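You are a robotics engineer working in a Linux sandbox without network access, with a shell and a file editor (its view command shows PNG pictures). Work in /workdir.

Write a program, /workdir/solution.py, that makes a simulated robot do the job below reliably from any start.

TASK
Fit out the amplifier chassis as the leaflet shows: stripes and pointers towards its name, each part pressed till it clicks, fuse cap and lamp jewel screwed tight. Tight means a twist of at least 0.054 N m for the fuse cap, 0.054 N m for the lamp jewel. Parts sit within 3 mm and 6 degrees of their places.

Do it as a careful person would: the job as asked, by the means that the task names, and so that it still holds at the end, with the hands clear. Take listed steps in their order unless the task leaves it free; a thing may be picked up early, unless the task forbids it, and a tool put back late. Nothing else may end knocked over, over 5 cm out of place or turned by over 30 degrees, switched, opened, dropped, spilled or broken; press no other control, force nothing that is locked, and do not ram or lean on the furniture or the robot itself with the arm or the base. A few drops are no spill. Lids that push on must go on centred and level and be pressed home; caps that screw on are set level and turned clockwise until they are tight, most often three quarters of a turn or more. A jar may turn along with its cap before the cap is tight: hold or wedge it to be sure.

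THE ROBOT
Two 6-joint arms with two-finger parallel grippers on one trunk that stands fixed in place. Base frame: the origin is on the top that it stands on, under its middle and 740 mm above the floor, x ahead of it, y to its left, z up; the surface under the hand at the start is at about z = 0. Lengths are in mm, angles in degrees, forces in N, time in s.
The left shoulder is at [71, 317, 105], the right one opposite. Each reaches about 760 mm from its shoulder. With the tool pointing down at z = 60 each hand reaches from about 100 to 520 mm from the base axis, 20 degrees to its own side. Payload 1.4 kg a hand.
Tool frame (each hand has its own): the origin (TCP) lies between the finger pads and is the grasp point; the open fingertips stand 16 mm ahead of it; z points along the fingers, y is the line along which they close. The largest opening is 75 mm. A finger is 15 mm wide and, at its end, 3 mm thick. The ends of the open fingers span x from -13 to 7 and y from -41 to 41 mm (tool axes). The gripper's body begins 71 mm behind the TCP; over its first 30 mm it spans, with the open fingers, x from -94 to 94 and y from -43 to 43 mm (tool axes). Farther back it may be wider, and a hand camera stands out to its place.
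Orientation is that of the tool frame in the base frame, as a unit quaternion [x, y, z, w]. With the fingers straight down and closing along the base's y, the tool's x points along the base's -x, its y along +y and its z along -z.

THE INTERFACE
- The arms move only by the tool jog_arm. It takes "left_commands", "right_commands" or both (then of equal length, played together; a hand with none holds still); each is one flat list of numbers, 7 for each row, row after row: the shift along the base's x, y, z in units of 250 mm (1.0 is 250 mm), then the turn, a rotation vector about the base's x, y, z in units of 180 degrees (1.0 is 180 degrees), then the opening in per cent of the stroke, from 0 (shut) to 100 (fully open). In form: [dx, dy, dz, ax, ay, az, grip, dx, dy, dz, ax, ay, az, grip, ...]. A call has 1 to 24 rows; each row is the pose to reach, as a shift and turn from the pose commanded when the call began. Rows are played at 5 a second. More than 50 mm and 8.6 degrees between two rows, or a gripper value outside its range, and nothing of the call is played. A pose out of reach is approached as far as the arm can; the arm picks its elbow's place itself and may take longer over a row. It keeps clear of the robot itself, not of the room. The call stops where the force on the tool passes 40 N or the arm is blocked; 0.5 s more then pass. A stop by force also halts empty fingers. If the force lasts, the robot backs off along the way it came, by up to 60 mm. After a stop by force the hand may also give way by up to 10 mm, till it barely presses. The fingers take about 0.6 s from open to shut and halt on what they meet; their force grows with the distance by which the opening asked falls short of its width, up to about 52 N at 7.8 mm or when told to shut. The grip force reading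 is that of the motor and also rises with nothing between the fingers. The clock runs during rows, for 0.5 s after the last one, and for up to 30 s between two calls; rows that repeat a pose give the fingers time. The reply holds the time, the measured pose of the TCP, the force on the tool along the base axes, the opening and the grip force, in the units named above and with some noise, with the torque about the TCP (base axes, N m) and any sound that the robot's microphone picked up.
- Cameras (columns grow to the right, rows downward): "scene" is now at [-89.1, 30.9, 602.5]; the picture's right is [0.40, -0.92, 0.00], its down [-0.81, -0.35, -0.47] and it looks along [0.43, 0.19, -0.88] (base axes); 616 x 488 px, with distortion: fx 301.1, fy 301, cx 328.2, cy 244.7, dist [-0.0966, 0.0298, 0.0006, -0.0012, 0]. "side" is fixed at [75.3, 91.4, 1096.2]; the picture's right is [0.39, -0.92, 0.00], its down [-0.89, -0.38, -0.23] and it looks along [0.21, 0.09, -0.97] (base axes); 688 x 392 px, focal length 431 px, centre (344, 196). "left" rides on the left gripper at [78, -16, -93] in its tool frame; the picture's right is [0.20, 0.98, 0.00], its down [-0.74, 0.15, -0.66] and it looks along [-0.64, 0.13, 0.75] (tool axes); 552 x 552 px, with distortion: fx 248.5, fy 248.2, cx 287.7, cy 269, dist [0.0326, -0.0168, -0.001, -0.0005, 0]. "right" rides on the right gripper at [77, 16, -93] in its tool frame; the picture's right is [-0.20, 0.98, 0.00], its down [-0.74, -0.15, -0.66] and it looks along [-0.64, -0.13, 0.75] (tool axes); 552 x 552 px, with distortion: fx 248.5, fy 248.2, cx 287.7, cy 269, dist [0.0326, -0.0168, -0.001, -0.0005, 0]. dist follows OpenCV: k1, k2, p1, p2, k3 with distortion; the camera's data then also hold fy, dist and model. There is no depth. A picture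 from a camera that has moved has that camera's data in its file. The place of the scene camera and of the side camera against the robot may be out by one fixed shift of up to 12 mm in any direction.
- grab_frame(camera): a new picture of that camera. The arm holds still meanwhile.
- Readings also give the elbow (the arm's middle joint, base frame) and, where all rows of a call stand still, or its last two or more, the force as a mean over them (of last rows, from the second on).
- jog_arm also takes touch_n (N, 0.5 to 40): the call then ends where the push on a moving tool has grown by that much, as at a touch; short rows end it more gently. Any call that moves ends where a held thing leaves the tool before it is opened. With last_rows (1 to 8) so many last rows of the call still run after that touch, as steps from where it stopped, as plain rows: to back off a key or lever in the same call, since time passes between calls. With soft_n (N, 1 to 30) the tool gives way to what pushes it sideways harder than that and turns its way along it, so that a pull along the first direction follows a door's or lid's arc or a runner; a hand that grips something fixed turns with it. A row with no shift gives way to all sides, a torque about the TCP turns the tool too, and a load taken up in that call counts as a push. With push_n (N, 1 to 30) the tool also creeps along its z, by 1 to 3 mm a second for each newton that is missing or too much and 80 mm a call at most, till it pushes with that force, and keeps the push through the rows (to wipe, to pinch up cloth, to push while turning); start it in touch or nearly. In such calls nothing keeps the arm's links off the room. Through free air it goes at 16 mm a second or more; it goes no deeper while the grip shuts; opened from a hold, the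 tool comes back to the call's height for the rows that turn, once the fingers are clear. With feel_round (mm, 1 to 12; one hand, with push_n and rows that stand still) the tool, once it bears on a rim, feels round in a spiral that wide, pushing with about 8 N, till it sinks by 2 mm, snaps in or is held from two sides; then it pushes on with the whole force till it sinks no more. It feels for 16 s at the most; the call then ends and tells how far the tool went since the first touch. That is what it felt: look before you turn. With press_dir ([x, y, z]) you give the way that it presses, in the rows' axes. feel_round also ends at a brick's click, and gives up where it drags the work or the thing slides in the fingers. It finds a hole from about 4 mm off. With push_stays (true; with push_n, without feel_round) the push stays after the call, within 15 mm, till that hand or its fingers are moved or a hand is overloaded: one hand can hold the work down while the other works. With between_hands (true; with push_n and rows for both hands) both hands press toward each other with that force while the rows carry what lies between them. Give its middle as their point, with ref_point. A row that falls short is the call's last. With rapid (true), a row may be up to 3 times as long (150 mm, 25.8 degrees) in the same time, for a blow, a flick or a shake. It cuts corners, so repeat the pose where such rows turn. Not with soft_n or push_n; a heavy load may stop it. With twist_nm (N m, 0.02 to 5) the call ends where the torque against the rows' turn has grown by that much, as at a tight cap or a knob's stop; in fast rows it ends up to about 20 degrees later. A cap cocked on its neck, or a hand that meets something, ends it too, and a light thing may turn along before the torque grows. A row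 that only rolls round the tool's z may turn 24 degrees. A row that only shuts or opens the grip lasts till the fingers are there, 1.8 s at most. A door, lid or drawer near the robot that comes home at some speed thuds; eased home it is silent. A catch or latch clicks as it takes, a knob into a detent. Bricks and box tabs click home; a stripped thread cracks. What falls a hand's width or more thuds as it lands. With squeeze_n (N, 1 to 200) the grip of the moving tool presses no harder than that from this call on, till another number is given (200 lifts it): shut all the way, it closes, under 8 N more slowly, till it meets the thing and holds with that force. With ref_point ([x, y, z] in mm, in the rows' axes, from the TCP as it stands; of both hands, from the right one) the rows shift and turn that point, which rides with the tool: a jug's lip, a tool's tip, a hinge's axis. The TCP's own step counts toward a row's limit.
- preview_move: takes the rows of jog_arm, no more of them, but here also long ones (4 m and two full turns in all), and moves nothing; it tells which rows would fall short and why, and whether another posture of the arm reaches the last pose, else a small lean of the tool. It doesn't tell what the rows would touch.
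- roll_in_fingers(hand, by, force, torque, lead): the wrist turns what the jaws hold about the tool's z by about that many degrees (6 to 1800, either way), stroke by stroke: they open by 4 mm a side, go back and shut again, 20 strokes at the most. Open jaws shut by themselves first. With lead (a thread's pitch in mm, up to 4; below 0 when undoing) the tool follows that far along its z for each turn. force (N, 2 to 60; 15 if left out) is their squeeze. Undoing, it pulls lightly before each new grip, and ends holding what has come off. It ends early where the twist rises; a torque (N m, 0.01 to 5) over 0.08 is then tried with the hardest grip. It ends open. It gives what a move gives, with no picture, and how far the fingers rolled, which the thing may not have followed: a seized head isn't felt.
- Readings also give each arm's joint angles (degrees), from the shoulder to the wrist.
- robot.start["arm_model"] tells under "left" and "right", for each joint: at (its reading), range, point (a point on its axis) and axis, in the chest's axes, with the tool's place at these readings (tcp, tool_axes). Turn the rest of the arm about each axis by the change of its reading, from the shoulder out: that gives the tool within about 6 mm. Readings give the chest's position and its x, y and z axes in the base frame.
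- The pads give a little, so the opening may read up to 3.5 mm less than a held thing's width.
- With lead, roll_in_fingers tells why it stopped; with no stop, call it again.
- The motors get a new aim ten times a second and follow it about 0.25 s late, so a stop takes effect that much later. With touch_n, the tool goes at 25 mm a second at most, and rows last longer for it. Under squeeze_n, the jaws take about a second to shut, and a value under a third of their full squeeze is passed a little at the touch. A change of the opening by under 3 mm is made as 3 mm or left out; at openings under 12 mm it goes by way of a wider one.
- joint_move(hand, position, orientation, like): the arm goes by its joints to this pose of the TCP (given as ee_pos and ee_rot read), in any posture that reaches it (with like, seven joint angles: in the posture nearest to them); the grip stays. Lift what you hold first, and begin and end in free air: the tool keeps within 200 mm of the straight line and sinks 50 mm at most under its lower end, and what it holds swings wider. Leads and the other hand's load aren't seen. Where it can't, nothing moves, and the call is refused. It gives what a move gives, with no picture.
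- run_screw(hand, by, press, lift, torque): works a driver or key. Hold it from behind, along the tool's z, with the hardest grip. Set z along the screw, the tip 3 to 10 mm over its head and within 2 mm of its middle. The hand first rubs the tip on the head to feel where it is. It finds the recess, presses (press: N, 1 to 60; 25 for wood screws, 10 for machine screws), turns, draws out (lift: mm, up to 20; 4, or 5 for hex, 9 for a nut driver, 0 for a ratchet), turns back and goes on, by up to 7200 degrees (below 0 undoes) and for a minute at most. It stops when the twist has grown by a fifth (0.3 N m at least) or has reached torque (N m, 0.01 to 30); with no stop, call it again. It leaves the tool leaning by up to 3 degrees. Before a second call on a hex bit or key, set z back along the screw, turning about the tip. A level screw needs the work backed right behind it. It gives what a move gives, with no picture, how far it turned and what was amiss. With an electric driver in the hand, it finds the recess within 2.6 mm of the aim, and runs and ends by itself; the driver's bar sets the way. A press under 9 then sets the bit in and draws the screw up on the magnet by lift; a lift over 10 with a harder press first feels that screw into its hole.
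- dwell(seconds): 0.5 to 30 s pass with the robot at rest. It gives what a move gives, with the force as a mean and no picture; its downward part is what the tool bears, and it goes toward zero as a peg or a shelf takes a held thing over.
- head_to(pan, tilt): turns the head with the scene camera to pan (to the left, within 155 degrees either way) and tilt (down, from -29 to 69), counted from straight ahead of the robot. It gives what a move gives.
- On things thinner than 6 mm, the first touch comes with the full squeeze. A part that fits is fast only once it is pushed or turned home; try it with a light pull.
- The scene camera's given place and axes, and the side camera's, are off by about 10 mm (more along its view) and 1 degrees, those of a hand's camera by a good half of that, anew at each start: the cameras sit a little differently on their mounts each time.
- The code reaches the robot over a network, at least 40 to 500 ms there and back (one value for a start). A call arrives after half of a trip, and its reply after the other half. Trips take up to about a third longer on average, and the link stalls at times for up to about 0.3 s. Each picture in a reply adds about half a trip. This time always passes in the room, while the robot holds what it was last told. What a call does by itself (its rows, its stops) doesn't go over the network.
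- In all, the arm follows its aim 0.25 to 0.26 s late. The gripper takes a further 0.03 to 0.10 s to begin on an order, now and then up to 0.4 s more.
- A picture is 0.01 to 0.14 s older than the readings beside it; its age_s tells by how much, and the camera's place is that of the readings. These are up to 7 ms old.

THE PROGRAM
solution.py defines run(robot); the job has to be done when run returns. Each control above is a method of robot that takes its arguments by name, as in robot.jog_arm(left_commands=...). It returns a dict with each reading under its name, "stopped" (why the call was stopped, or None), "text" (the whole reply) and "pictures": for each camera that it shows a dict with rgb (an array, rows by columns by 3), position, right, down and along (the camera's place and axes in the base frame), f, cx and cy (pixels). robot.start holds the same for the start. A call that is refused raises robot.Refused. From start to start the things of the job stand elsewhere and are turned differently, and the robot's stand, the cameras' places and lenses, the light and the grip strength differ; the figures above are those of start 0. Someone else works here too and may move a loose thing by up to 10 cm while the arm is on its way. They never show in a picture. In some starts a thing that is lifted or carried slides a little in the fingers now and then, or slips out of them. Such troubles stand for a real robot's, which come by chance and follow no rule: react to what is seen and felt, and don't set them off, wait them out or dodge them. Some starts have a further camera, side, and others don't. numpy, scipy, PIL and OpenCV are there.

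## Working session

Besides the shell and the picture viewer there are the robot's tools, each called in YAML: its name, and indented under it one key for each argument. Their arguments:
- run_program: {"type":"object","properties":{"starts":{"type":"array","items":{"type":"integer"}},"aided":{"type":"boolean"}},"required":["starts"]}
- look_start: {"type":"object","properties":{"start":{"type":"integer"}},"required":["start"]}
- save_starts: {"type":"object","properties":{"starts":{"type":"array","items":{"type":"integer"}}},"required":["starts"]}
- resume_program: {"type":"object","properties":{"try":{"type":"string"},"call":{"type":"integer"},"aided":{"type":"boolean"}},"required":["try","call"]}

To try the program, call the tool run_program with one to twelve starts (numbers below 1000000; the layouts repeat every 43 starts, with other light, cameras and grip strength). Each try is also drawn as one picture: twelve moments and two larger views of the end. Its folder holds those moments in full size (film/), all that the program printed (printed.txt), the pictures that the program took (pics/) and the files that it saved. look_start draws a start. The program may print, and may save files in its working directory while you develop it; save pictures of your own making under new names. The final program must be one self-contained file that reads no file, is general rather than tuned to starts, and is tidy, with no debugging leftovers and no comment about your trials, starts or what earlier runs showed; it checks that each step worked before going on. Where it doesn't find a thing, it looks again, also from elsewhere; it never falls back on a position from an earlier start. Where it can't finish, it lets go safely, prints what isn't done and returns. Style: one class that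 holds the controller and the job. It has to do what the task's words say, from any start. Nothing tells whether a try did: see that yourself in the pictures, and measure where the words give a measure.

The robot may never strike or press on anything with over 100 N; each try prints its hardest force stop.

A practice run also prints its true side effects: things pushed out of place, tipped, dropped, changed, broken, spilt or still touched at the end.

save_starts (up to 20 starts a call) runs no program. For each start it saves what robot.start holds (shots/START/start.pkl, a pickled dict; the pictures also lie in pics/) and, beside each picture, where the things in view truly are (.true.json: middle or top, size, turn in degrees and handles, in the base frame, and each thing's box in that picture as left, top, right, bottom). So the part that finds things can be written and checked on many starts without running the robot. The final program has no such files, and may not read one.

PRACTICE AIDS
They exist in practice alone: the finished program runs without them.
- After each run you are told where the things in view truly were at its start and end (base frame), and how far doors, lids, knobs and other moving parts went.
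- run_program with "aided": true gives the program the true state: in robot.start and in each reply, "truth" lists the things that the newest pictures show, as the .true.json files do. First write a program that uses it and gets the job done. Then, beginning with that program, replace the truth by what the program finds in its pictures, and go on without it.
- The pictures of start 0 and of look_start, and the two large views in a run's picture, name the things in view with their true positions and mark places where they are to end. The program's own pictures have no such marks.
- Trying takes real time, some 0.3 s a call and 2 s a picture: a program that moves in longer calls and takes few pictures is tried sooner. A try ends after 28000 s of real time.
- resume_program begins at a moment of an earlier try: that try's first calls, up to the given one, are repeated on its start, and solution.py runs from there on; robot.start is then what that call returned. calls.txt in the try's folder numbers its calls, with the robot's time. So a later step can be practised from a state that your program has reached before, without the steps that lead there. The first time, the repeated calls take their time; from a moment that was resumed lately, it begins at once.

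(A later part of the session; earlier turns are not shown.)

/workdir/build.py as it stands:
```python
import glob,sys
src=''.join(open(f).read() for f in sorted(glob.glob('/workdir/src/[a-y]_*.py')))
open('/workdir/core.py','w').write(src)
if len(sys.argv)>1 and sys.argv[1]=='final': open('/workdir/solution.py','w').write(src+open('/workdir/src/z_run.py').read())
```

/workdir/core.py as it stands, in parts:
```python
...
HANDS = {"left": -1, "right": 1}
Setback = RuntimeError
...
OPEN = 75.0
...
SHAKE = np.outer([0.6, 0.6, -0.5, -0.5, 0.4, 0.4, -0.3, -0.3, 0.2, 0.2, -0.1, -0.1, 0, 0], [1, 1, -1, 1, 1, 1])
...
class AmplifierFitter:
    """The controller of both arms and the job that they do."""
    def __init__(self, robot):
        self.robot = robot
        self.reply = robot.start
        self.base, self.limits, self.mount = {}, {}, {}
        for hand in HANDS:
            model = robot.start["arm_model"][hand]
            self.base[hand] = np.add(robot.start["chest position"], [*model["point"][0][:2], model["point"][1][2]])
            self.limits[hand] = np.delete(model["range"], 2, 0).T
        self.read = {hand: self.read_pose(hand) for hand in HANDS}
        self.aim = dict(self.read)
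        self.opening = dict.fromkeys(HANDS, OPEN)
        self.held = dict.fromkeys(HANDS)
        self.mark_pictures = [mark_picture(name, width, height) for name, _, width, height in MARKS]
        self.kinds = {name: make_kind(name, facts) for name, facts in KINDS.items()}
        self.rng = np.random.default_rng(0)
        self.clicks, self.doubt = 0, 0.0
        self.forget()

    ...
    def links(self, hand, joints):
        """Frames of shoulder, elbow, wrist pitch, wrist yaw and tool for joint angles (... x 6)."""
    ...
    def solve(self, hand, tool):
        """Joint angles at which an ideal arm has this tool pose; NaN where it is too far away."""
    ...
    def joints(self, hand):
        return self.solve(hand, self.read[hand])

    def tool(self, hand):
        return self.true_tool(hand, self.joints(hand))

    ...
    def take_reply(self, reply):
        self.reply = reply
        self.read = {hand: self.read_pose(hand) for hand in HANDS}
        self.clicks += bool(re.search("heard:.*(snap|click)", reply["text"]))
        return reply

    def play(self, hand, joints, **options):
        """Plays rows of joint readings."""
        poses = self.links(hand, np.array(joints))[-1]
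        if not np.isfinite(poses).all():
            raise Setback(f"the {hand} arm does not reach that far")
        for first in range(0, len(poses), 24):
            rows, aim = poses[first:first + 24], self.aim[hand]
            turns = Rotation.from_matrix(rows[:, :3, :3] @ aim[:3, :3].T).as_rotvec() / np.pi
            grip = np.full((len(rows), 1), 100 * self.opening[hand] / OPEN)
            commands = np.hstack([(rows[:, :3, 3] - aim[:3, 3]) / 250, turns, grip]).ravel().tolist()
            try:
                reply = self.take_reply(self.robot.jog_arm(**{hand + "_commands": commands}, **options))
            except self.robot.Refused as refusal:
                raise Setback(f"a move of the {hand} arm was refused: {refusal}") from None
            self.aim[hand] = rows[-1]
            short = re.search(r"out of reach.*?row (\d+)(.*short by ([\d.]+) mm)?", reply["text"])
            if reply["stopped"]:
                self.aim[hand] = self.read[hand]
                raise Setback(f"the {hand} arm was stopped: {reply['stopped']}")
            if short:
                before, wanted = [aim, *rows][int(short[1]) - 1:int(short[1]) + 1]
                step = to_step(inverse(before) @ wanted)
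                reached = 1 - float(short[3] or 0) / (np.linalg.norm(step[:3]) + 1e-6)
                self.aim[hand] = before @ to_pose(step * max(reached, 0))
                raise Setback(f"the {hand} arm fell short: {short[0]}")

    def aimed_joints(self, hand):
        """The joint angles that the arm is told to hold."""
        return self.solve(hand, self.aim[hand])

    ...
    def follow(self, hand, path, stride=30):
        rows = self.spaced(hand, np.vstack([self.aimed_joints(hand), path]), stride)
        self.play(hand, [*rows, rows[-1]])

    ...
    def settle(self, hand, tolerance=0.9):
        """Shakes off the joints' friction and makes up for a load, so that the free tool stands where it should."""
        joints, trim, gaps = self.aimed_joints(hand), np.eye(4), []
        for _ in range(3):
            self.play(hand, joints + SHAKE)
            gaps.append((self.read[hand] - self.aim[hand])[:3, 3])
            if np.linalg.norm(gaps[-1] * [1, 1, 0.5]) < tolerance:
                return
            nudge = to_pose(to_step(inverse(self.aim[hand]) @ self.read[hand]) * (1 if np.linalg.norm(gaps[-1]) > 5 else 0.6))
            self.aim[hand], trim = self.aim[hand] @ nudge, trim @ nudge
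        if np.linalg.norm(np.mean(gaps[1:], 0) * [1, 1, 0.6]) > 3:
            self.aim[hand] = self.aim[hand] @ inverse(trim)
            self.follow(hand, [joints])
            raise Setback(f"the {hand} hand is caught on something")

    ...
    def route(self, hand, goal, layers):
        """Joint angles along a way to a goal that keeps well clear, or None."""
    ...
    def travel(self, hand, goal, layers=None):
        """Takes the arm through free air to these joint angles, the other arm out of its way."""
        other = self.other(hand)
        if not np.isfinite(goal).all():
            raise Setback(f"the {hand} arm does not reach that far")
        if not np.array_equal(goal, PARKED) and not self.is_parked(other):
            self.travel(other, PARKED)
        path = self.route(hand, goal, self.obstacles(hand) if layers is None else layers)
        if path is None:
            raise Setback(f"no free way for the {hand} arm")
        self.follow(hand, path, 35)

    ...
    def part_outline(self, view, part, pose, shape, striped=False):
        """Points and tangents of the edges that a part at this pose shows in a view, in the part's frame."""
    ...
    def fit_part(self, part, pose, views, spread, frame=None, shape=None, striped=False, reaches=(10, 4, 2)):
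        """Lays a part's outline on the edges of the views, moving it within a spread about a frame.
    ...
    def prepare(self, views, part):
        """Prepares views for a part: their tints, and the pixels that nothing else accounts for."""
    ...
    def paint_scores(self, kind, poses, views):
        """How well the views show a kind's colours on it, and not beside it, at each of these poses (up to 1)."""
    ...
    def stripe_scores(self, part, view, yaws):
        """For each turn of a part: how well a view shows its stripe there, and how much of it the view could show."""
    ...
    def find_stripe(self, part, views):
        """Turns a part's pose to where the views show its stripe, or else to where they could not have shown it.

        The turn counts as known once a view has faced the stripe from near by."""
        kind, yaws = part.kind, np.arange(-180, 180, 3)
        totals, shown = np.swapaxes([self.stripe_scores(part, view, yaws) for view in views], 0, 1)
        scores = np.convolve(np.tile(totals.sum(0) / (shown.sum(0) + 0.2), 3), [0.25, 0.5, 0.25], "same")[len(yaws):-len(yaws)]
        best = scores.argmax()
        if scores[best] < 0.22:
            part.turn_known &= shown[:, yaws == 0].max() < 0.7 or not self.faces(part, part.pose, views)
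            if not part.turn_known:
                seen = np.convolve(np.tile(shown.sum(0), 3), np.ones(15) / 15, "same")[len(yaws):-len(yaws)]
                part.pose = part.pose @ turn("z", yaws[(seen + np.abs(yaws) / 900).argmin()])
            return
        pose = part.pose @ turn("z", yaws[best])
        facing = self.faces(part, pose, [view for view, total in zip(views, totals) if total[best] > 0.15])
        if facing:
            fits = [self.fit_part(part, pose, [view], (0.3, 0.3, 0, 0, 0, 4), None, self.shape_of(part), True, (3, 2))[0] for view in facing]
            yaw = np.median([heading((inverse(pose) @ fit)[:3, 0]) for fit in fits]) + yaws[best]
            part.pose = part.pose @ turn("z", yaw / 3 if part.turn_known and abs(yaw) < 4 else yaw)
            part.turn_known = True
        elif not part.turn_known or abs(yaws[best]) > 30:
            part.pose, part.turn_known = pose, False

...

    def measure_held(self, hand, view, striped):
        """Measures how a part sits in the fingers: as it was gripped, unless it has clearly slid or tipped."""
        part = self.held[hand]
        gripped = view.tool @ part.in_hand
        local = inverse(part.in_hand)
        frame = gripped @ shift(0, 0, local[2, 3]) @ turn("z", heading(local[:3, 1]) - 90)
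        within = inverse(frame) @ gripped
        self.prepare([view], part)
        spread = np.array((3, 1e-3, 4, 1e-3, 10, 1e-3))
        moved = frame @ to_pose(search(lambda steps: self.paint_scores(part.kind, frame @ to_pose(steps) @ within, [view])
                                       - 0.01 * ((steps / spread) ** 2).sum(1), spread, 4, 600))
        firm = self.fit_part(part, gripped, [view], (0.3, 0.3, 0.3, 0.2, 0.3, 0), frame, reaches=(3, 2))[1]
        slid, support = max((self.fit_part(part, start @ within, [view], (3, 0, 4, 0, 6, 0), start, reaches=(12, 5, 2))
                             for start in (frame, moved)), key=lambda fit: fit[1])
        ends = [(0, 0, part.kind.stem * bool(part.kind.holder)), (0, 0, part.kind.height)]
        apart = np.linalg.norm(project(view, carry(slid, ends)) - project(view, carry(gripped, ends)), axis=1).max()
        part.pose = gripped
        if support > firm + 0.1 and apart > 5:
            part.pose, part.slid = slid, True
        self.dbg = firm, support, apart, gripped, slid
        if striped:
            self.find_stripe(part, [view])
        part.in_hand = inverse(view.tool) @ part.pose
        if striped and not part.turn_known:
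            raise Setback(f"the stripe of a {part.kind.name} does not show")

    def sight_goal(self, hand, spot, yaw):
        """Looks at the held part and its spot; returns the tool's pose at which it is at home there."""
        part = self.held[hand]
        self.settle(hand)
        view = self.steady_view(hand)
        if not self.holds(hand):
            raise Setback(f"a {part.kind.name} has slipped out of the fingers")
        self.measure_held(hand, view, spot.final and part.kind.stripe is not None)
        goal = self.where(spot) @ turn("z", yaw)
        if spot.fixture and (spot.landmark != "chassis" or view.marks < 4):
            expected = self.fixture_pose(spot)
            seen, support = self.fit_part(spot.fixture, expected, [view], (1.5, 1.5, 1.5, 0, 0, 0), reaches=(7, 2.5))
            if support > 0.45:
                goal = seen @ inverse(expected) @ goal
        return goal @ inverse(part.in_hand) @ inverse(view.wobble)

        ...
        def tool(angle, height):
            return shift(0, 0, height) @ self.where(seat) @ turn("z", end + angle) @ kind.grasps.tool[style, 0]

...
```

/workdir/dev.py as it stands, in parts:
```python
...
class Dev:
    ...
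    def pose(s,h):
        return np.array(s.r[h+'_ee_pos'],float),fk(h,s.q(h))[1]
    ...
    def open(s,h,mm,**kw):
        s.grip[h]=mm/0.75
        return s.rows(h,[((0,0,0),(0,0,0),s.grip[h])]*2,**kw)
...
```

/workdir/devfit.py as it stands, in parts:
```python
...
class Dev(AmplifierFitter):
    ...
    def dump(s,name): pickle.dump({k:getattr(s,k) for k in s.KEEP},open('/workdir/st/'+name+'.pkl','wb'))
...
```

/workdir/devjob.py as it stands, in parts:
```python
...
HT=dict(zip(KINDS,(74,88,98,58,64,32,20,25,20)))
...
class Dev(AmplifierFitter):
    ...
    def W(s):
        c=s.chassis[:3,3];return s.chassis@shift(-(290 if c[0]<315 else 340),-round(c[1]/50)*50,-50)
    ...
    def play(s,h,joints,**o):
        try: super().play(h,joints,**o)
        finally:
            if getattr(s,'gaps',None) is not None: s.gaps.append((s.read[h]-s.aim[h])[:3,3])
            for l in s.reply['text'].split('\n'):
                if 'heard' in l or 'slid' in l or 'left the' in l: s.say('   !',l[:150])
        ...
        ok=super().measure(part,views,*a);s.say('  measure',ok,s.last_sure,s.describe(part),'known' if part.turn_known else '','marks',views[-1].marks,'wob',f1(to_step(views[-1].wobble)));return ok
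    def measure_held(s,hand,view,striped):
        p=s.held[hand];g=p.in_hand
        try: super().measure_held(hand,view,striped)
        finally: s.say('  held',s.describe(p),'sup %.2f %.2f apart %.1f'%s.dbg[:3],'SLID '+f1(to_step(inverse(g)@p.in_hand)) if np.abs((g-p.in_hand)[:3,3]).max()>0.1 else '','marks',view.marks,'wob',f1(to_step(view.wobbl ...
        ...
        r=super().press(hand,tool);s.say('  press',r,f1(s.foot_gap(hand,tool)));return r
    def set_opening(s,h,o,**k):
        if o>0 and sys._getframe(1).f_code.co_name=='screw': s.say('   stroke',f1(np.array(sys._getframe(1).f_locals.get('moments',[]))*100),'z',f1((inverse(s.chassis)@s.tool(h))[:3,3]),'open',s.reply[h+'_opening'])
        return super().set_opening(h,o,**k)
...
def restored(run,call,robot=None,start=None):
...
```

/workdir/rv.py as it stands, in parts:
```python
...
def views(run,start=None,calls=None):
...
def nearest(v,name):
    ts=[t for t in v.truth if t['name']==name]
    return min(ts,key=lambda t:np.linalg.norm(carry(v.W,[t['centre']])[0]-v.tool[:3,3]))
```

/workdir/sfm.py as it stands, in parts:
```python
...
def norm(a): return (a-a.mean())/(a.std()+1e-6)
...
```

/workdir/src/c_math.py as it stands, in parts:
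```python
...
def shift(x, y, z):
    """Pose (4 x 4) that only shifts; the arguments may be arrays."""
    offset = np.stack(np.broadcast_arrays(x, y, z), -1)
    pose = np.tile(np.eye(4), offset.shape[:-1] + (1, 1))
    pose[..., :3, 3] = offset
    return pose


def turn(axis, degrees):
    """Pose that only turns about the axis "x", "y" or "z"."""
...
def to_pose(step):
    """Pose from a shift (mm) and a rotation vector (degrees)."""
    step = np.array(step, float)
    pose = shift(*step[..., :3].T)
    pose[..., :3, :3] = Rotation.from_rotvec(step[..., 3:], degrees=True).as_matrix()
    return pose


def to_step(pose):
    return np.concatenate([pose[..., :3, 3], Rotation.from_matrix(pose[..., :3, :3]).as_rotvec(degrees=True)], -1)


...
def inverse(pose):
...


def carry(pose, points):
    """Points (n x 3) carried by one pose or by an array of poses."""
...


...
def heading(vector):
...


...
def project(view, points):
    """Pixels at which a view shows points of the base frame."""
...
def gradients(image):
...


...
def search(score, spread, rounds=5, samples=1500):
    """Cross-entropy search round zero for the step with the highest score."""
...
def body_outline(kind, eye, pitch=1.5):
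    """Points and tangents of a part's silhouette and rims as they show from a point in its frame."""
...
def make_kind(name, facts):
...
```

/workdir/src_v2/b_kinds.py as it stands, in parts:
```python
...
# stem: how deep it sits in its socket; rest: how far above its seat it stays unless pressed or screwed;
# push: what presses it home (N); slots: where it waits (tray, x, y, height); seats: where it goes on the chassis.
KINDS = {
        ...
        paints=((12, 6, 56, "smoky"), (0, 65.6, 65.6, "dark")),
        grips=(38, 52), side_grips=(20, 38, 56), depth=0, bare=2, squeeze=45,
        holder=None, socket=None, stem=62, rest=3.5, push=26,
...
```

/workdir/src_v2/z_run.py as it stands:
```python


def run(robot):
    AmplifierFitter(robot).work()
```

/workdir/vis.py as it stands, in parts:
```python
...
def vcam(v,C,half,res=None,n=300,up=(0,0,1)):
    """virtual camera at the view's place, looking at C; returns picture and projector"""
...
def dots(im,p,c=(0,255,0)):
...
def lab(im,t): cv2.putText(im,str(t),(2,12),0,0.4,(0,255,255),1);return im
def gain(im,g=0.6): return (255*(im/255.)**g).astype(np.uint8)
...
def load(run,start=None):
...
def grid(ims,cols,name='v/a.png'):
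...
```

```bash
cd /workdir && cat > t35.py <<'E'
# slide decisions: gain in support against the error that was left
import re,glob,sys,collections,numpy as np
R=collections.defaultdict(list)
for d in sorted(sum((glob.glob(f'runs/{r}_start*') for r in sys.argv[1:]),[])):
    lay=False
    for l in open(d+'/log.txt'):
        m=re.search(r'PICK.* tilt (\S+)',l.split('|')[0])
        if m: lay=float(m[1])>20
        m=re.search(r'held (.*?) at .*?err \[(.*?)\].*sup (\S+) (\S+) apart (\S+) (SLID)?',l)
        if m and not lay:
            e=np.linalg.norm(np.array(m[2].split(),float));R[m[1]].append((float(m[3]),float(m[4])-float(m[3]),float(m[5]),e,bool(m[6]),d[6:].replace('_start',':')+'/'+l.split()[0]))
for n,v in R.items():
    ok=[x for x in v if not x[4] and x[3]<2.5];far=[x for x in ok if x[2]>5]
    print(n,len(v),'firm',np.percentile([x[0] for x in ok],[0,10,50]).round(2),'gains when apart',np.sort([x[1] for x in far])[-6:].round(2))
    print('   slid ',' '.join(f'{x[0]:.2f}+{x[1]:.2f}/a{x[2]:.0f}/e{x[3]:.1f}({x[5]})' for x in v if x[4]))
    print('   missed',' '.join(f'{x[0]:.2f}+{x[1]:.2f}/a{x[2]:.0f}/e{x[3]:.1f}' for x in v if not x[4] and x[3]>=2.5)[:500])
E
python3 t35.py 030 032 033
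```

```text
filter capacitor 69 firm [0.32 0.41 0.5 ] gains when apart []
   slid  0.14+0.37/a36/e0.7(33:1/107)
   missed 
power valve 58 firm [0.16 0.24 0.32] gains when apart [0.05 0.05 0.05 0.06 0.06 0.08]
   slid  0.16+0.20/a8/e2.9(30:32/528)
   missed 0.31+-0.06/a0/e2.8
rectifier valve 34 firm [0.27 0.29 0.34] gains when apart [0.   0.04]
   slid  0.24+0.20/a7/e4.0(30:32/757) 0.30+0.11/a5/e1.4(30:32/782) 0.23+0.19/a16/e0.4(33:8/230)
   missed 0.28+0.03/a4/e3.2 0.29+0.00/a4/e3.1 0.27+0.16/a4/e3.7
preamp valve 116 firm [0.18 0.23 0.29] gains when apart [0.08 0.08 0.08 0.09 0.09 0.1 ]
   slid  0.16+0.12/a16/e7.4(30:10/518) 0.24+0.11/a9/e10.4(30:10/526) 0.27+0.15/a12/e1.5(30:10/673) 0.18+0.11/a5/e7.9(30:16/777) 0.21+0.10/a8/e4.3(30:16/809) 0.24+0.11/a6/e1.9(30:16/885) 0.28+0.12/a7/e0.4(30:32/853) 0.19+0.10/a13/e5.7(33:10/504) 0.22+0.11/a10/e0.7(33:10/606)
   missed 0.32+-0.01/a4/e10.5 0.32+-0.02/a4/e9.6 0.34+0.02/a2/e9.6 0.38+-0.01/a1/e9.6 0.19+0.08/a9/e10.0 0.35+0.00/a1/e10.6 0.26+0.08/a12/e10.8 0.23+0.10/a12/e10.2 0.30+0.04/a11/e10.3 0.29+0.06/a12/e10.1 0.27+0.03/a12/e10.6 0.27+0.01/a3/e10.0 0.23+0.06/a9/e10.7 0.29+0.00/a1/e10.5 0.30+0.02/a12/e10.7 0.30+-0.01/a1/e10.9 0.30+-0.05/a5/e9.8 0.27+0.02/a7/e10.7 0.30+0.00/a4/e10.1 0.30+0.03/a5/e7.7 0.27+0.04/a9/e7.5 0.29+0.04/a5/e7.3 0.29+0.03/a3/e4.5 0.26+0.04/a2/e5.6 0.27+0.05/a2/e5.4 0.27+0.04/a2/e5.7 0.28+0
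valve shield 65 firm [0.23 0.3  0.34] gains when apart [-0.17  0.06  0.06  0.09]
   slid  0.15+0.18/a7/e0.9(30:14/381) 0.16+0.12/a33/e1.8(33:16/528) 0.05+0.23/a9/e1.9(33:5/468) 0.14+0.22/a10/e0.6(33:8/450)
   missed 0.32+0.05/a5/e2.6 0.25+0.08/a4/e4.3 0.26+0.07/a4/e4.4
glass fuse 14 firm [0.2  0.21 0.27] gains when apart [0.03 0.09]
   slid  
   missed 
fuse cap 19 firm [0.2  0.23 0.29] gains when apart []
   slid  
   missed 
lamp jewel 8 firm [0.43 0.44 0.5 ] gains when apart []
   slid  
   missed 
control knob 51 firm [0.27 0.35 0.44] gains when apart []
   slid  0.20+0.14/a6/e1.2(33:1/822)
   missed 
```

```bash
cd /workdir && cat > mkheld.py <<'E'
# held views with the truth, for the benchmark of slides
from rv import *
import re,sys
out=[]
for run in (30,32,33):
  for d in sorted(glob.glob(f'runs/{run:03d}_start*')):
    st=int(d.split('start')[1])
    if not glob.glob(d+'/views.pkl'): continue
    H={};lay=False
    for l in open(d+'/log.txt'):
        m=re.search(r'PICK.* tilt (\S+)',l.split('|')[0])
        if m: lay=float(m[1])>20
        m=re.match(r' *(\d+).*held (.*?) at \[(.*?)\] yaw (\S+) tilt (\S+) .*err \[(.*?)\] true yaw (\S+) tilt (\S+)',l)
        if m and float(m[8])<1.5: H[int(m[1])]=(m[2],lay,float(m[7]))
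    for v in views(run,st,H):
        name,lay,yaw=H[v.call];t=nearest(v,name)
        v.name,v.lay,v.tag=name,lay,f'{run}:{st}/{v.call}'
        v.true=shift(*carry(v.W,[t['centre']])[0])@turn('z',yaw+heading(v.W[:3,0]))@shift(0,0,-devjob.HT[name]/2)
        v.rgb=v.rgb.astype(np.uint8);v.free=v.free.astype(np.uint8);del v.grey,v.gradients,v.truth
        out.append(v)
pickle.dump(out,open('held.pkl','wb'));print(len(out))
E
python3 mkheld.py; ls -la held.pkl; cat > t36.py <<'E'
from rv import *
import sys
V=[v for v in pickle.load(open('held.pkl','rb')) if v.name==sys.argv[1]]
k=make_kind(sys.argv[1],KINDS[sys.argv[1]]);ims=[]
for v in V[::max(1,len(V)//18)][:18]:
    im,pr=vcam(v,carry(v.true,[(0,0,k.height/2)])[0],k.height*0.5,n=240);im=gain(im,0.7)
    e=carry(inverse(v.true),[v.pose[:3,3]])[0];dots(im,pr(carry(v.true,body_outline(k,e)[0][::2])))
    ims.append(lab(im,f'{v.tag} az{heading(-e):.0f}'))
grid(ims,6)
E
grep -n "def grid" -A8 *.py | head -12; python3 t36.py "preamp valve"
```

```text
419
-rw-r--r-- 1 agent agent 512000283 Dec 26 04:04 held.pkl
vis.py:82:def grid(ims,cols,name='v/a.png'):
vis.py-83-    ims=list(ims)+[ims[0]*0]*(-len(ims)%cols)
vis.py-84-    cv2.imwrite(name,np.vstack([np.hstack(ims[i:i+cols]) for i in range(0,len(ims),cols)]))
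vis.py-85-HT=dict(zip(KINDS,(74,88,98,58,64,32,20,25,20)))
```

View /workdir/v/a.png

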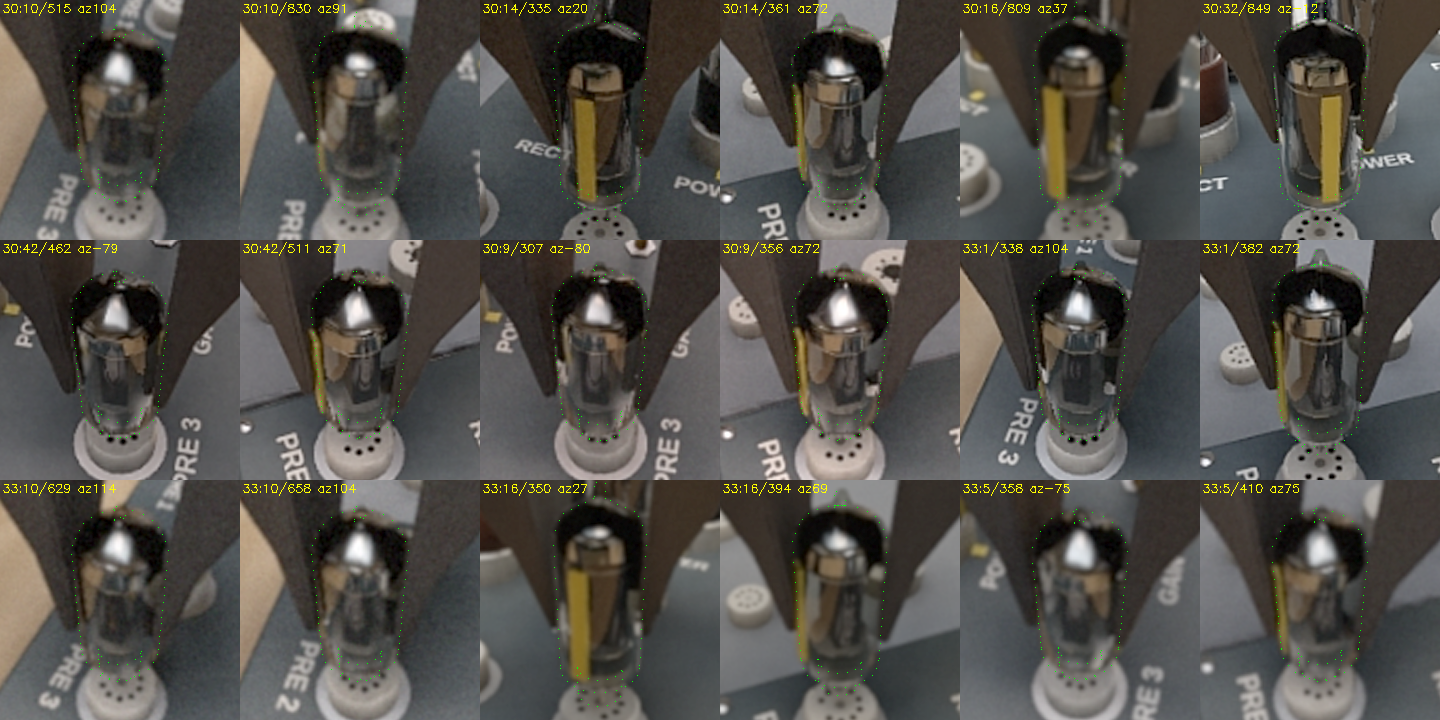

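```bash
cd /workdir && cat > theld.py <<'E'
# benchmark: synthetic slides of upright held parts; prints how often the foot ends > 2.5 mm off
from rv import *
import sys,collections,multiprocessing as mp
V=[v for v in pickle.load(open('held.pkl','rb')) if not v.lay and (len(sys.argv)<2 or any(v.name.startswith(a) for a in sys.argv[1:]))]
by=collections.defaultdict(list)
for v in V: by[v.name].append(v)
V=[v for n in by for v in by[n][::max(1,len(by[n])//(60 if n[:3]=='pre' else 20))]]
del by
A=restored(33,87,None,1)
CASES={'none':[0]*6,'none2':[0]*6,'z4':[0,0,-4,0,0,0],'z8':[0,0,-8,0,0,0],'z16':[0,0,-16,0,0,0],'x3':[3,0,-1,0,0,0],'t8':[0,0,-1,0,8,0],'t-8':[0,0,-1,0,-8,0]}
def one(i):
    v=SimpleNamespace(**vars(V[i]));v.rgb=v.rgb.astype(np.float32);v.grey=v.rgb.mean(2);v.free=v.free.astype(np.float32);v.gradients=gradients(v.rgb)
    A.places=list(v.places);rng=np.random.default_rng(i)
    for p,(n,pose,sunk) in zip(A.parts,v.parts): p.pose=pose;p.sunk=sunk
    p=min((p for p in A.parts if p.kind.name==v.name and p.pose is not None),key=lambda p:-p.pose[2,3] if p.sunk==0 else 1e3);p.sunk=0;p.spot=None
    for q in A.parts:
        if q is not p and q.pose is not None and np.linalg.norm((q.pose-v.true)[:3,3])<8: q.pose=None
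    A.held={h:None for h in HANDS};A.held[v.hand]=p;out={}
    ih=inverse(v.tool)@v.true;ih=shift(0,-ih[1,3],0)@ih;true=v.tool@ih;local=inverse(ih)
    frame=true@shift(0,0,local[2,3])@turn('z',heading(local[:3,1])-90)
    for c,s in CASES.items():
        prior=frame@inverse(to_pose(np.add(s,rng.normal(size=6)*[.4,0,.3,0,.3,0])))@inverse(frame)@true
        p.in_hand=inverse(v.tool)@prior;p.slid=False;p.lay=False;p.turn_known=True;p.jolted=False
        AmplifierFitter.measure_held(A,v.hand,v,False)
        e=(p.pose-true)[:3,3];out[c]=(np.linalg.norm(e[:2]),abs(e[2]),p.slid)
    return v.name,out
R=collections.defaultdict(list)
with mp.Pool(2) as P:
    for n,o in P.imap(one,range(len(V)),4): R[n].append(o)
for n,os in R.items():
    print(f'{n[:8]:8s} {len(os):3d}',' '.join(f"{c} {np.mean([o[c][2] for o in os])*100:3.0f}/{np.mean([o[c][0]>2.5 or o[c][1]>4.5 for o in os])*100:<3.0f}" for c in CASES))
E
time python3 theld.py
```

```text
filter c  23 none   0/0   none2   0/0   z4  91/0   z8  96/4   z16  83/22  x3   9/87  t8 100/4   t-8 100/4  
power va  28 none   0/0   none2   0/0   z4  75/18  z8  64/50  z16  61/93  x3  25/68  t8  50/68  t-8  89/25 
preamp v  59 none   2/0   none2   2/2   z4  68/39  z8  85/71  z16  53/100 x3  64/73  t8  25/90  t-8  59/76 
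rectifie  31 none   0/0   none2   0/0   z4  61/13  z8 100/16  z16  94/32  x3  32/71  t8  39/71  t-8  39/68 
valve sh  22 none   0/0   none2   0/0   z4  82/0   z8  77/32  z16  27/77  x3   0/91  t8  91/9   t-8  73/27 
glass fu  14 none   7/7   none2   0/0   z4  43/29  z8  71/100 z16  93/100 x3  50/86  t8  21/100 t-8  36/100
fuse cap  19 none   0/0   none2   0/0   z4  42/5   z8  89/16  z16  63/84  x3  79/11  t8   5/42  t-8  26/42 
lamp jew   8 none   0/0   none2   0/0   z4  50/12  z8 100/0   z16  75/62  x3  62/25  t8  25/25  t-8  25/62 
control   25 none   0/0   none2   0/0   z4  40/8   z8 100/0   z16  64/52  x3  56/32  t8  16/64  t-8  36/48 
real	3m11.140s
user	6m18.164s
sys	0m0.412s
```

```bash
cd /workdir && python3 - <<'E'
s=open('theld.py').read()
a=s.index("        AmplifierFitter.measure_held");b=s.index("    return v.name,out")
s=s[:a]+'''        H=[];gripped=prior;local=inverse(p.in_hand);fr=gripped@shift(0,0,local[2,3])@turn('z',heading(local[:3,1])-90);within=inverse(fr)@gripped
        A.prepare([v],p);spread=np.array((3,1e-3,4,1e-3,10,1e-3))
        moved=fr@to_pose(search(lambda steps:A.paint_scores(p.kind,fr@to_pose(steps)@within,[v])-0.01*((steps/spread)**2).sum(1),spread,4,600))
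        for start,sp,re in [(fr,(0.3,0.3,0.3,0.2,0.3,0),(3,2))]+[(fr@shift(0,0,z),(0.3,0.3,3,0.2,0.3,0),(6,2)) for z in range(-18,13,6)]+[(st,(3,0,4,0,6,0),(12,5,2)) for st in (fr,moved)]:
            pose,sup=A.fit_part(p,start@within,[v],sp,start,reaches=re)
            ends=[(0,0,p.kind.stem*bool(p.kind.holder)),(0,0,p.kind.height)]
            ap=np.linalg.norm(project(v,carry(pose,ends))-project(v,carry(gripped,ends)),axis=1)
            if not H: pose=gripped
            e=(pose-true)[:3,3];n=len(A.part_outline(v,p,pose,p.kind)[0])
            H.append((sup,A.paint_scores(p.kind,pose[None],[v])[0],n,*ap,np.linalg.norm(e[:2]),abs(e[2]),*to_step(inverse(fr)@pose@inverse(within))[[0,2,4]]))
        out[c]=np.array(H)
'''+s[b:s.index("for n,os in R.items")]+"pickle.dump(dict(R),open('hyp.pkl','wb'))\n"
s=s.replace("'none2':[0]*6,","'none2':[0]*6,'z+8':[0,0,8,0,0,0],").replace("'z8':[0,0,-8,0,0,0]","'z9':[0,0,-9,0,0,0]")
open('theld2.py','w').write(s)
E
time timeout 570 python3 theld2.py
```

```text
real	9m30.020s
user	0m0.615s
sys	0m0.365s
```

```bash
cd /workdir && pkill -f theld2; (time python3 theld2.py) > theld2.log 2>&1; cat theld2.log
```

```text
real	9m36.499s
user	19m2.636s
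sys	0m0.494s
```

```bash
cd /workdir && cat > t37.py <<'E'
import pickle,numpy as np,sys
R=pickle.load(open('hyp.pkl','rb'))
def pick(H,wp,da,df,apmin,dz=0.0):
    sup,paint,n,apf,apt,es,ez,x,z,t=H.T
    sc=sup+wp*paint-np.r_[0,[da]*6,df,df]-dz*np.abs(z)
    sc[1:][np.maximum(apf,apt)[1:]<apmin]=-9
    return sc.argmax()
def show(*a):
    print(a)
    for n,os in R.items():
        print(f'{n[:8]:8s} {len(os):3d}',' '.join(f"{c} {np.mean([pick(o[c],*a)>0 for o in os])*100:3.0f}/{np.mean([(lambda h:h[5]>2.5 or h[6]>4.5)(o[c][pick(o[c],*a)]) for o in os])*100:<3.0f}" for c in os[0]))
def total(*a):
    bad=lambda c:np.mean([np.mean([(lambda h:h[5]>2.5 or h[6]>4.5)(o[c][pick(o[c],*a)]) for o in os]) for n,os in R.items() if 'glass' not in n])*100
    return f"{a} none {(bad('none')+bad('none2'))/2:.1f} axial {np.mean([bad(c) for c in ('z4','z9','z16','z+8')]):.0f} x {bad('x3'):.0f} tip {(bad('t8')+bad('t-8'))/2:.0f}"
if __name__=='__main__':
    for wp in (0,0.1,0.2,0.35):
        for da,df in ((0.05,0.1),(0.07,0.12),(0.07,0.15),(0.1,0.15)):
            print(total(wp,da,df,4))
    show(0.2,0.07,0.14,4)
E
python3 t37.py
```

```text
(0, 0.05, 0.1, 4) none 2.3 axial 6 x 41 tip 40
(0, 0.07, 0.12, 4) none 1.3 axial 7 x 43 tip 44
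(0, 0.07, 0.15, 4) none 1.2 axial 5 x 47 tip 53
(0, 0.1, 0.15, 4) none 0.3 axial 9 x 44 tip 52
(0.1, 0.05, 0.1, 4) none 2.2 axial 6 x 39 tip 37
(0.1, 0.07, 0.12, 4) none 0.6 axial 6 x 41 tip 42
(0.1, 0.07, 0.15, 4) none 0.4 axial 4 x 46 tip 51
(0.1, 0.1, 0.15, 4) none 0.2 axial 8 x 44 tip 50
(0.2, 0.05, 0.1, 4) none 2.5 axial 7 x 40 tip 36
(0.2, 0.07, 0.12, 4) none 0.8 axial 6 x 42 tip 42
(0.2, 0.07, 0.15, 4) none 0.4 axial 4 x 46 tip 49
(0.2, 0.1, 0.15, 4) none 0.3 axial 8 x 44 tip 48
(0.35, 0.05, 0.1, 4) none 3.7 axial 7 x 40 tip 38
(0.35, 0.07, 0.12, 4) none 1.7 axial 7 x 42 tip 42
(0.35, 0.07, 0.15, 4) none 1.0 axial 5 x 45 tip 48
(0.35, 0.1, 0.15, 4) none 0.8 axial 8 x 44 tip 48
(0.2, 0.07, 0.14, 4)
filter c  23 none   0/0   none2   0/0   z+8 100/0   z4 100/0   z9 100/0   z16 100/0   x3  39/61  t8 100/0   t-8  96/4  
power va  28 none   0/0   none2   0/0   z+8 100/0   z4  64/0   z9  89/11  z16 100/4   x3  50/54  t8  50/82  t-8  96/29 
preamp v  59 none   8/3   none2   5/3   z+8  90/44  z4  58/22  z9  95/29  z16  93/15  x3  63/76  t8  20/97  t-8  47/78 
rectifie  31 none   3/0   none2   0/0   z+8 100/0   z4  84/0   z9 100/0   z16 100/3   x3  29/61  t8  10/94  t-8  29/77 
valve sh  22 none   0/0   none2   0/0   z+8  95/5   z4  95/0   z9 100/5   z16  95/5   x3   9/73  t8  73/27  t-8  55/45 
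glass fu  14 none  43/43  none2  29/29  z+8  50/64  z4  64/57  z9  79/50  z16 100/29  x3  93/79  t8  43/93  t-8  50/100
fuse cap  19 none   0/0   none2   0/0   z+8  95/5   z4  79/0   z9  95/5   z16 100/0   x3 100/11  t8  16/63  t-8  53/47 
lamp jew   8 none   0/0   none2   0/0   z+8 100/0   z4  75/0   z9 100/0   z16 100/0   x3  62/12  t8  25/25  t-8  50/12 
control   25 none   0/0   none2   0/0   z+8 100/0   z4  60/0   z9 100/0   z16 100/0   x3  96/12  t8  48/32  t-8  60/32 
```

```bash
cd /workdir && cat > t38.py <<'E'
from t37 import *
import collections
for n,os in R.items(): print(n,'n',np.median([o['none'][0,2] for o in os]),'firm',np.median([o['none'][0,0] for o in os]).round(2),'paint',np.median([o['none'][0,1] for o in os]).round(2),
   'false gain axial',np.percentile([max([h[0]-o[c][0,0] for h in o[c][1:7] if max(h[3:5])>4]+[0]) for o in os for c in ('none','none2')],[90,100]).round(2),
   'full',np.percentile([max([h[0]-o[c][0,0] for h in o[c][7:] if max(h[3:5])>4]+[0]) for o in os for c in ('none','none2')],[90,100]).round(2))
a=(0.1,0.07,0.15,4)
for c in ('z+8','z4','z9','z16'):
    C=collections.Counter()
    for o in R['preamp valve']:
        k=pick(o[c],*a);h=o[c][k];good=any(h[5]<2.5 and h[6]<2.5 for h in o[c][1:7])
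        C['ok' if h[5]<2.5 and h[6]<4.5 else ('firm' if k==0 else f'axial{h[6]//4*4:.0f}' if k<7 else 'full')+('' if good else '-nogood')]+=1
    print(c,dict(C))
E
python3 t38.py; grep -n "def body_outline" -A32 src/c_math.py;  grep -n "def stripe_outline" -A14 src/c_math.py; grep -n "def edge_candidates" -A26 src/c_math.py
```

```text
filter capacitor n 244.0 firm 0.5 paint 0.48 false gain axial [0. 0.] full [0. 0.]
power valve n 185.0 firm 0.32 paint 0.5 false gain axial [0.   0.03] full [0.05 0.08]
preamp valve n 92.0 firm 0.28 paint 0.53 false gain axial [0.07 0.15] full [0.1  0.16]
rectifier valve n 229.0 firm 0.36 paint 0.48 false gain axial [0.02 0.08] full [0.02 0.08]
valve shield n 284.0 firm 0.32 paint 0.3 false gain axial [0.   0.05] full [0.   0.02]
glass fuse n 39.0 firm 0.25 paint 0.24 false gain axial [0.1  0.19] full [0.12 0.22]
fuse cap n 76.0 firm 0.3 paint 0.62 false gain axial [0.   0.03] full [0.   0.08]
lamp jewel n 76.0 firm 0.51 paint 0.66 false gain axial [0. 0.] full [0. 0.]
control knob n 114.0 firm 0.45 paint 0.62 false gain axial [0. 0.] full [0. 0.]
z+8 {'full': 10, 'firm': 7, 'ok': 35, 'axial28': 2, 'axial20': 3, 'axial16': 1, 'axial8': 1}
z4 {'ok': 50, 'full': 4, 'firm': 1, 'axial8': 3, 'axial12': 1}
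z9 {'ok': 41, 'full': 8, 'firm': 4, 'axial8': 5, 'axial4': 1}
z16 {'ok': 49, 'full': 4, 'firm': 6}
296:def body_outline(kind, eye, pitch=1.5):
297-    """Points and tangents of a part's silhouette and rims as they show from a point in its frame."""
298-    profile, points, tangents = np.array(kind.profile, float), [], []
299-    normals = np.diff(profile, axis=0)[:, ::-1] * [1, -1]
300-    distance, towards = np.hypot(*eye[:2]), np.arctan2(eye[1], eye[0])
301-    for k, (radius, height) in enumerate(profile[1:-1]):
302-        angles = np.linspace(-np.pi, np.pi, int(2 * np.pi * radius / pitch) + 4, endpoint=False)
303-        sight = np.stack([distance * np.cos(angles) - radius, np.full_like(angles, eye[2] - height)])
304-        below, above = normals[k:k + 2] @ sight > 0
305-        angles = towards + angles[(below | above) if height in kind.rims else (below != above)]
306-        points.append(np.stack([radius * np.cos(angles), radius * np.sin(angles), np.full_like(angles, height)], 1))
307-        tangents.append(np.stack([-np.sin(angles), np.cos(angles), 0 * angles], 1))
308-    for low, high, normal in zip(profile, profile[1:], normals):
309-        cosine = normal @ (low - [0, eye[2]]) / (normal[0] * distance + 1e-9)
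310-        if abs(cosine) < 1:
311-            count = int(np.linalg.norm(high - low) / pitch) + 1
312-            line = low + (high - low) * (np.arange(count)[:, None] + 0.5) / count
313-            for angle in towards + np.arccos(cosine) * np.array([-1, 1]):
314-                plane = np.array([(np.cos(angle), np.sin(angle), 0), (0, 0, 1)])
315-                points.append(line @ plane)
316-                tangents.append(np.tile(unit(high - low) @ plane, (count, 1)))
317-    return np.vstack(points), np.vstack(tangents)
318-
319-
320-def stripe_outline(kind, pitch=1.5):
321-    """Points and tangents of the edges of a part's stripe or pointer."""
322-    line = spread_along([(-radius, 0, height) for radius, height in kind.stripe], pitch)
323-    middles, along, across = (line[1:] + line[:-1]) / 2, unit(np.diff(line, axis=0)), np.array([0, 1.0, 0])
324-    ends = [end + share * kind.stripe_width * across for end in line[[0, -1]] for share in (-0.25, 0, 0.25)]
325-    points = np.vstack([middles - across * kind.stripe_width / 2, middles + across * kind.stripe_width / 2, ends])
326-    return points, np.vstack([along, along, np.tile(across, (6, 1))])
327-
328-
320:def stripe_outline(kind, pitch=1.5):
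321-    """Points and tangents of the edges of a part's stripe or pointer."""
322-    line = spread_along([(-radius, 0, height) for radius, height in kind.stripe], pitch)
323-    middles, along, across = (line[1:] + line[:-1]) / 2, unit(np.diff(line, axis=0)), np.array([0, 1.0, 0])
324-    ends = [end + share * kind.stripe_width * across for end in line[[0, -1]] for share in (-0.25, 0, 0.25)]
325-    points = np.vstack([middles - across * kind.stripe_width / 2, middles + across * kind.stripe_width / 2, ends])
326-    return points, np.vstack([along, along, np.tile(across, (6, 1))])
327-
328-
329-def behind_body(kind, points, eye):
330-    """Which points on a part, in its frame, the part itself hides."""
331-    rays = points[:, None] + unit(eye - points)[:, None] * np.geomspace(1.5, 70, 16)[:, None]
332-    return inside_body(kind.profile, rays, -0.3).any(1)
333-
334-
159:def edge_candidates(view, pixels, normals, signs, reach):
160-    """The four clearest edges along each normal: their offsets (px) and weights.
161-
162-    A sign of 1 asks for an edge that is brighter along the normal, -1 for a darker one, 0 for either."""
163-    steps = np.arange(-reach - 0.5, reach + 0.6, 0.5)
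164-    spots = pixels[:, None] + normals[:, None] * steps[:, None]
165-    along = normals[:, None, ::-1] * [1, -1]
166-    gx, gy = (sum(sample(g, spots + k * along) for k in (-1, 0, 1)) / 3 for g in view.gradients)
167-    across = gx * normals[:, None, :1] + gy * normals[:, None, 1:]
168-    strength = np.linalg.norm(across, axis=-1)
169-    aligned = strength ** 2 / ((gx ** 2 + gy ** 2).sum(-1) + 1e-6)
170-    weight = aligned ** 3 * strength ** 2 / (strength ** 2 + 4.0 ** 2) * (across.sum(-1) * signs[:, None] >= 0)
171-    before, at, after = strength[:, :-2], strength[:, 1:-1], strength[:, 2:]
172-    weight = weight[:, 1:-1] * (at > before) * (at >= after)
173-    offset = steps[1:-1] + 0.5 * peak_offset(before, at, after)
174-    best = np.argsort(-weight, axis=1)[:, :4]
175-    return np.take_along_axis(offset, best, 1), np.take_along_axis(weight, best, 1)
176-
177-
178-def fit_outline(outlines, spread, reaches=(12, 5, 2.5), mean=None):
179-    """Fits the step of a rigid thing's frame that lays its outline on the edges of one or more views.
180-
181-    outlines(step) gives (view, frame, points, tangents, signs) for each view. Returns the step,
182-    the information that the edges give on it and the share of the outline that lies on an edge."""
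183-    spread = np.maximum(spread, 1e-3)
184-    mean = np.zeros(6) if mean is None else mean
185-    step, information, support = np.zeros(6), np.zeros((6, 6)), 0.0
```

```bash
cd /workdir && python3 - <<'E'
import re,glob
for d in sorted(glob.glob('runs/03[03]_start*')):
    last=None;g=[];op=None
    for l in open(d+'/log.txt'):
        m=re.search(r'held (.*?) at',l)
        if m: last=m[1];g=[]
        m=re.search(r'opening (\S+)',l)
        if m: op=m[1]
        m=re.search(r'plan valve shield.* tilt (\S+) az (\S+) h (\S+)',l)
        if m: pl=m.groups()
        m=re.search(r'gap \[(\S+) (\S+) (\S+)\] F \[(\S+) (\S+) (\S+)\]',l)
        if m: g.append(f'{float(m[6]):.0f}:{m[3]}')
        if 'press' in l and last=='valve shield': print(d[6:],op,pl,l.split('press')[1][:5],*g)
E
```

```text
30_start14 26.3 ('10', '30', '52')  True 2:0.7 6:0.1 12:-0.3 17:-2.7 -1:-0.6
30_start14 26.4 ('10', '-10', '52')  True 3:0.6 6:0.3 12:-0.3 17:-0.6 -2:-0.8
30_start14 26.4 ('10', '-60', '52')  True 1:0.4 6:0.1 13:-0.3 18:-0.6 -2:-0.7
30_start42 26.5 ('10', '20', '52')  True 3:0.2 7:-1.1 12:-2.2 16:-3.0 21:-4.2 2:-0.9
30_start42 26.8 ('20', '-20', '51')  True 1:1.2 5:0.7 13:0.0 18:-0.4 22:-3.3 -2:-2.5
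30_start42 26.5 ('10', '-40', '52')  True 3:0.9 6:0.2 13:-0.3 18:-0.7 -0:-0.2
30_start9 26.4 ('10', '30', '52')  True 1:1.0 8:0.6 11:0.1 16:-1.5 21:-3.2 -1:-0.1
30_start9 26.9 ('10', '30', '52')  True 2:0.9 7:0.4 10:-1.0 16:-2.4 -1:-0.5
30_start9 26.9 ('10', '-110', '38')  True 3:0.6 6:0.4 13:-0.0 18:-0.6 21:-3.2 -5:-4.3
33_start1 26.5 ('10', '40', '52')  True 3:3.0 8:2.7 13:2.5 20:2.0 -0:1.7
33_start1 26.9 ('10', '40', '52')  True 2:1.2 6:0.8 12:0.2 19:-1.6 1:-0.2
33_start1 27.0 ('50', '-80', '51')  True 4:2.1 9:1.3 14:0.2 19:-1.7 2:0.5
33_start10 26.9 ('30', '-170', '53')  True 1:1.6 7:0.9 12:0.3 19:-0.3 22:-3.6 -4:-2.6
33_start10 26.8 ('20', '-50', '37')  True 2:0.7 5:0.3 10:-0.6 17:-1.5 -0:-0.8
33_start10 26.9 ('20', '-50', '37')  True 2:0.9 6:0.2 12:-0.8 17:-2.3 21:-5.0 -2:-0.3
33_start16 26.8 ('10', '0', '52')  True 3:1.7 7:1.5 14:1.1 17:0.1 -2:-0.6
33_start16 27.0 ('10', '40', '52')  True 2:1.1 6:0.9 11:0.1 17:-1.0 22:-1.8 -3:-0.1
33_start16 27.0 ('10', '-110', '38')  Fals 1:0.8 7:0.4 12:0.2 18:-0.6 20:-3.9 19:-9.5 -1:-2.0
33_start16 27.0 ('10', '-110', '38')  True 2:0.4 6:-0.0 12:-0.5 17:-1.4 20:-4.7 22:-8.4 -1:-2.7
33_start5 26.6 ('10', '30', '52')  True 3:0.9 7:0.4 12:-0.3 18:-0.8 21:-3.2 1:-0.1
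33_start5 26.2 ('40', '-50', '51')  True 4:1.3 6:0.7 11:-0.4 18:-1.8 22:-4.4 -2:0.1
33_start5 26.9 ('10', '-80', '52')  True 2:1.0 7:0.3 12:-0.1 18:-0.6 -2:-0.1
33_start8 26.4 ('10', '30', '52')  True 3:0.9 6:0.3 13:-0.1 18:-1.4 -2:-0.2
33_start8 26.7 ('10', '30', '52')  True 3:0.6 6:0.1 12:-0.6 17:-1.7 20:-3.4 -1:-0.8
33_start8 27.1 ('10', '-80', '52')  True 1:0.5 6:0.1 12:-0.3 16:-0.7 -2:-0.5
```

```bash
cd /workdir && cat ed.py && rm -rf src_v3 && cp -r src src_v3 && python3 - <<'E'
import sys; sys.path.insert(0,'/workdir')
import re
def sub(f,a,b,n=1):
    p=f'src/{f}.py';s=open(p).read();assert s.count(a)>=1 and (n==0 or s.count(a)==n),(f,a,s.count(a));open(p,'w').write(s.replace(a,b))
def between(f,a,z,b):
    p=f'src/{f}.py';s=open(p).read();i=s.index(a);j=s.index(z,i);open(p,'w').write(s[:i]+b+s[j:])
# trim in the joints
sub('d_class','''        self.opening = dict.fromkeys(HANDS, OPEN)
''','''        self.trim = {hand: np.zeros(6) for hand in HANDS}
        self.opening = dict.fromkeys(HANDS, OPEN)
''')
sub('d_class','self.clicks, self.doubt = 0, 0.0','self.clicked, self.doubt = False, 0.0')
sub('d_class','''        self.clicks += bool(re.search("heard:.*(snap|click)", reply["text"]))
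''','''        for sound in re.findall("snap|click|pop", "".join(re.findall("heard:.*", reply["text"]))):
            self.clicked = sound != "pop"
''')
sub('d_class','poses = self.links(hand, np.array(joints))[-1]','poses = self.links(hand, np.array(joints) + self.trim[hand])[-1]')
sub('d_class','return self.solve(hand, self.aim[hand])','return self.solve(hand, self.aim[hand]) - self.trim[hand]')
between('d_class','        joints, trim, gaps = self.aimed_joints(hand)','    def set_opening','''        joints, trim, gaps = self.aimed_joints(hand), self.trim[hand], []
        for _ in range(3):
            self.play(hand, joints + SHAKE)
            gaps.append((self.read[hand] - self.links(hand, joints)[-1])[:3, 3] * [1, 1, 0.5])
            if np.linalg.norm(gaps[-1]) < tolerance:
                return
            self.trim[hand] = self.trim[hand] + (joints - self.joints(hand)) * (1 if np.linalg.norm(gaps[-1]) > 3 else 0.6)
        stuck = np.linalg.norm(np.mean(gaps[1:], 0))
        if stuck > 1.3:
            self.trim[hand] = trim
            self.follow(hand, [joints])
        if stuck > 2.8:
            raise Setback(f"the {hand} hand is caught on something")

''')
sub('e_plan','''        path = self.route(hand, goal,''','''        if self.held[hand] is None:
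            self.trim[hand] = np.zeros(6)
        path = self.route(hand, goal,''')
# kinds
sub('b_kinds','''# push: what presses it home (N); slots''','''# blur: by how much a wrong pose may by chance fit a picture of it better than the right one;
# push: what presses it home (N); slots''')
for name,blur in (("filter capacitor",0.04),("power valve",0.06),("rectifier valve",0.06),("preamp valve",0.12),("valve shield",0.05),("glass fuse",0.22),("lamp jewel",0.05),("fuse cap",0.06),("control knob",0.05)):
    p='src/b_kinds.py';s=open(p).read();i=s.index(f'"{name}": dict(');j=s.index('paints=',i);k=s.index('\n',j)
    open(p,'w').write(s[:k]+f' blur={blur},'+s[k:])
sub('b_kinds','bare=2, squeeze=45','bare=2, squeeze=60')
between('i_hand','    def measure_held','    def sight_goal','''    def measure_held(self, hand, view, striped):
        """Measures how a part sits in the fingers: as before, unless it has clearly slid along its axis or tipped."""
        part = self.held[hand]
        kind, gripped, local = part.kind, view.tool @ part.in_hand, inverse(part.in_hand)
        frame = gripped @ shift(0, 0, local[2, 3]) @ turn("z", heading(local[:3, 1]) - 90)
        within = inverse(frame) @ gripped
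        ends = lambda pose: project(view, carry(pose, [(0, 0, kind.stem * bool(kind.holder)), (0, 0, kind.height)]))
        self.prepare([view], part)

        def fit(start, spread, reaches, penalty):
            part.pose, support = self.fit_part(part, start @ within, [view], spread, start, reaches=reaches)
            stripe = self.stripe_scores(part, view, np.arange(-12, 13, 3))[0].max() if kind.stripe and part.turn_known else 0
            return support + 0.1 * self.paint_scores(kind, part.pose[None], [view])[0] + 0.4 * stripe - penalty, part.pose

        spread = np.array((3, 1e-3, 4, 1e-3, 10, 1e-3))
        painted = frame @ to_pose(search(lambda steps: self.paint_scores(kind, frame @ to_pose(steps) @ within, [view])
                                         - 0.01 * ((steps / spread) ** 2).sum(1), spread, 4, 600))
        fits = [fit(start, (3, 0, 4, 0, 6, 0), (12, 5, 2), kind.blur + (0.02 if part.lay else 0.06)) for start in (frame, painted)]
        fits += [fit(frame @ shift(0, 0, z), (0.3, 0.3, 3, 0.2, 0.3, 0), (6, 2), kind.blur) for z in range(-18, 13, 6)]
        firm = fit(frame, (0.3, 0.3, 0.3, 0.2, 0.3, 0), (3, 2), 0)[0]
        score, part.pose = max(fits, key=lambda found: found[0])
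        self.dbg = firm, score, np.linalg.norm(ends(part.pose) - ends(gripped), axis=1).max()
        if score > firm and np.linalg.norm(ends(part.pose) - ends(gripped), axis=1).max() > 4:
            part.slid, part.turn_known = True, False
        else:
            part.pose = gripped
        part.in_hand = inverse(view.tool) @ part.pose
        if striped:
            self.find_stripe(part, [view])
            if not part.turn_known:
                raise Setback(f"the stripe of a {kind.name} does not show")
            part.in_hand = inverse(view.tool) @ part.pose

''')
sub('g_find','part.turn_known and abs(yaw) < 4 else','part.turn_known and abs(yaw) < 6.5 else')
E
python3 build.py && time python3 theld.py pre pow
```

```text
def sub(p,a,b,n=1):
    p='/workdir/'+p;s=open(p).read();assert a in s,(p,a);open(p,'w').write(s.replace(a,b) if n==0 else s.replace(a,b,n))
def between(p,a,b,new):
    p='/workdir/'+p;s=open(p).read();i=s.index(a);j=s.index(b,i) if b else len(s);open(p,'w').write(s[:i]+new+s[j:])
power va  28 none   0/0   none2   0/0   z4  86/0   z8 100/0   z16 100/0   x3  50/68  t8  89/43  t-8  93/25 
preamp v  59 none   0/0   none2   2/0   z4  22/7   z8  73/39  z16  81/27  x3  22/90  t8   5/97  t-8  22/90 
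real	2m23.620s
user	4m41.123s
sys	0m0.503s
```

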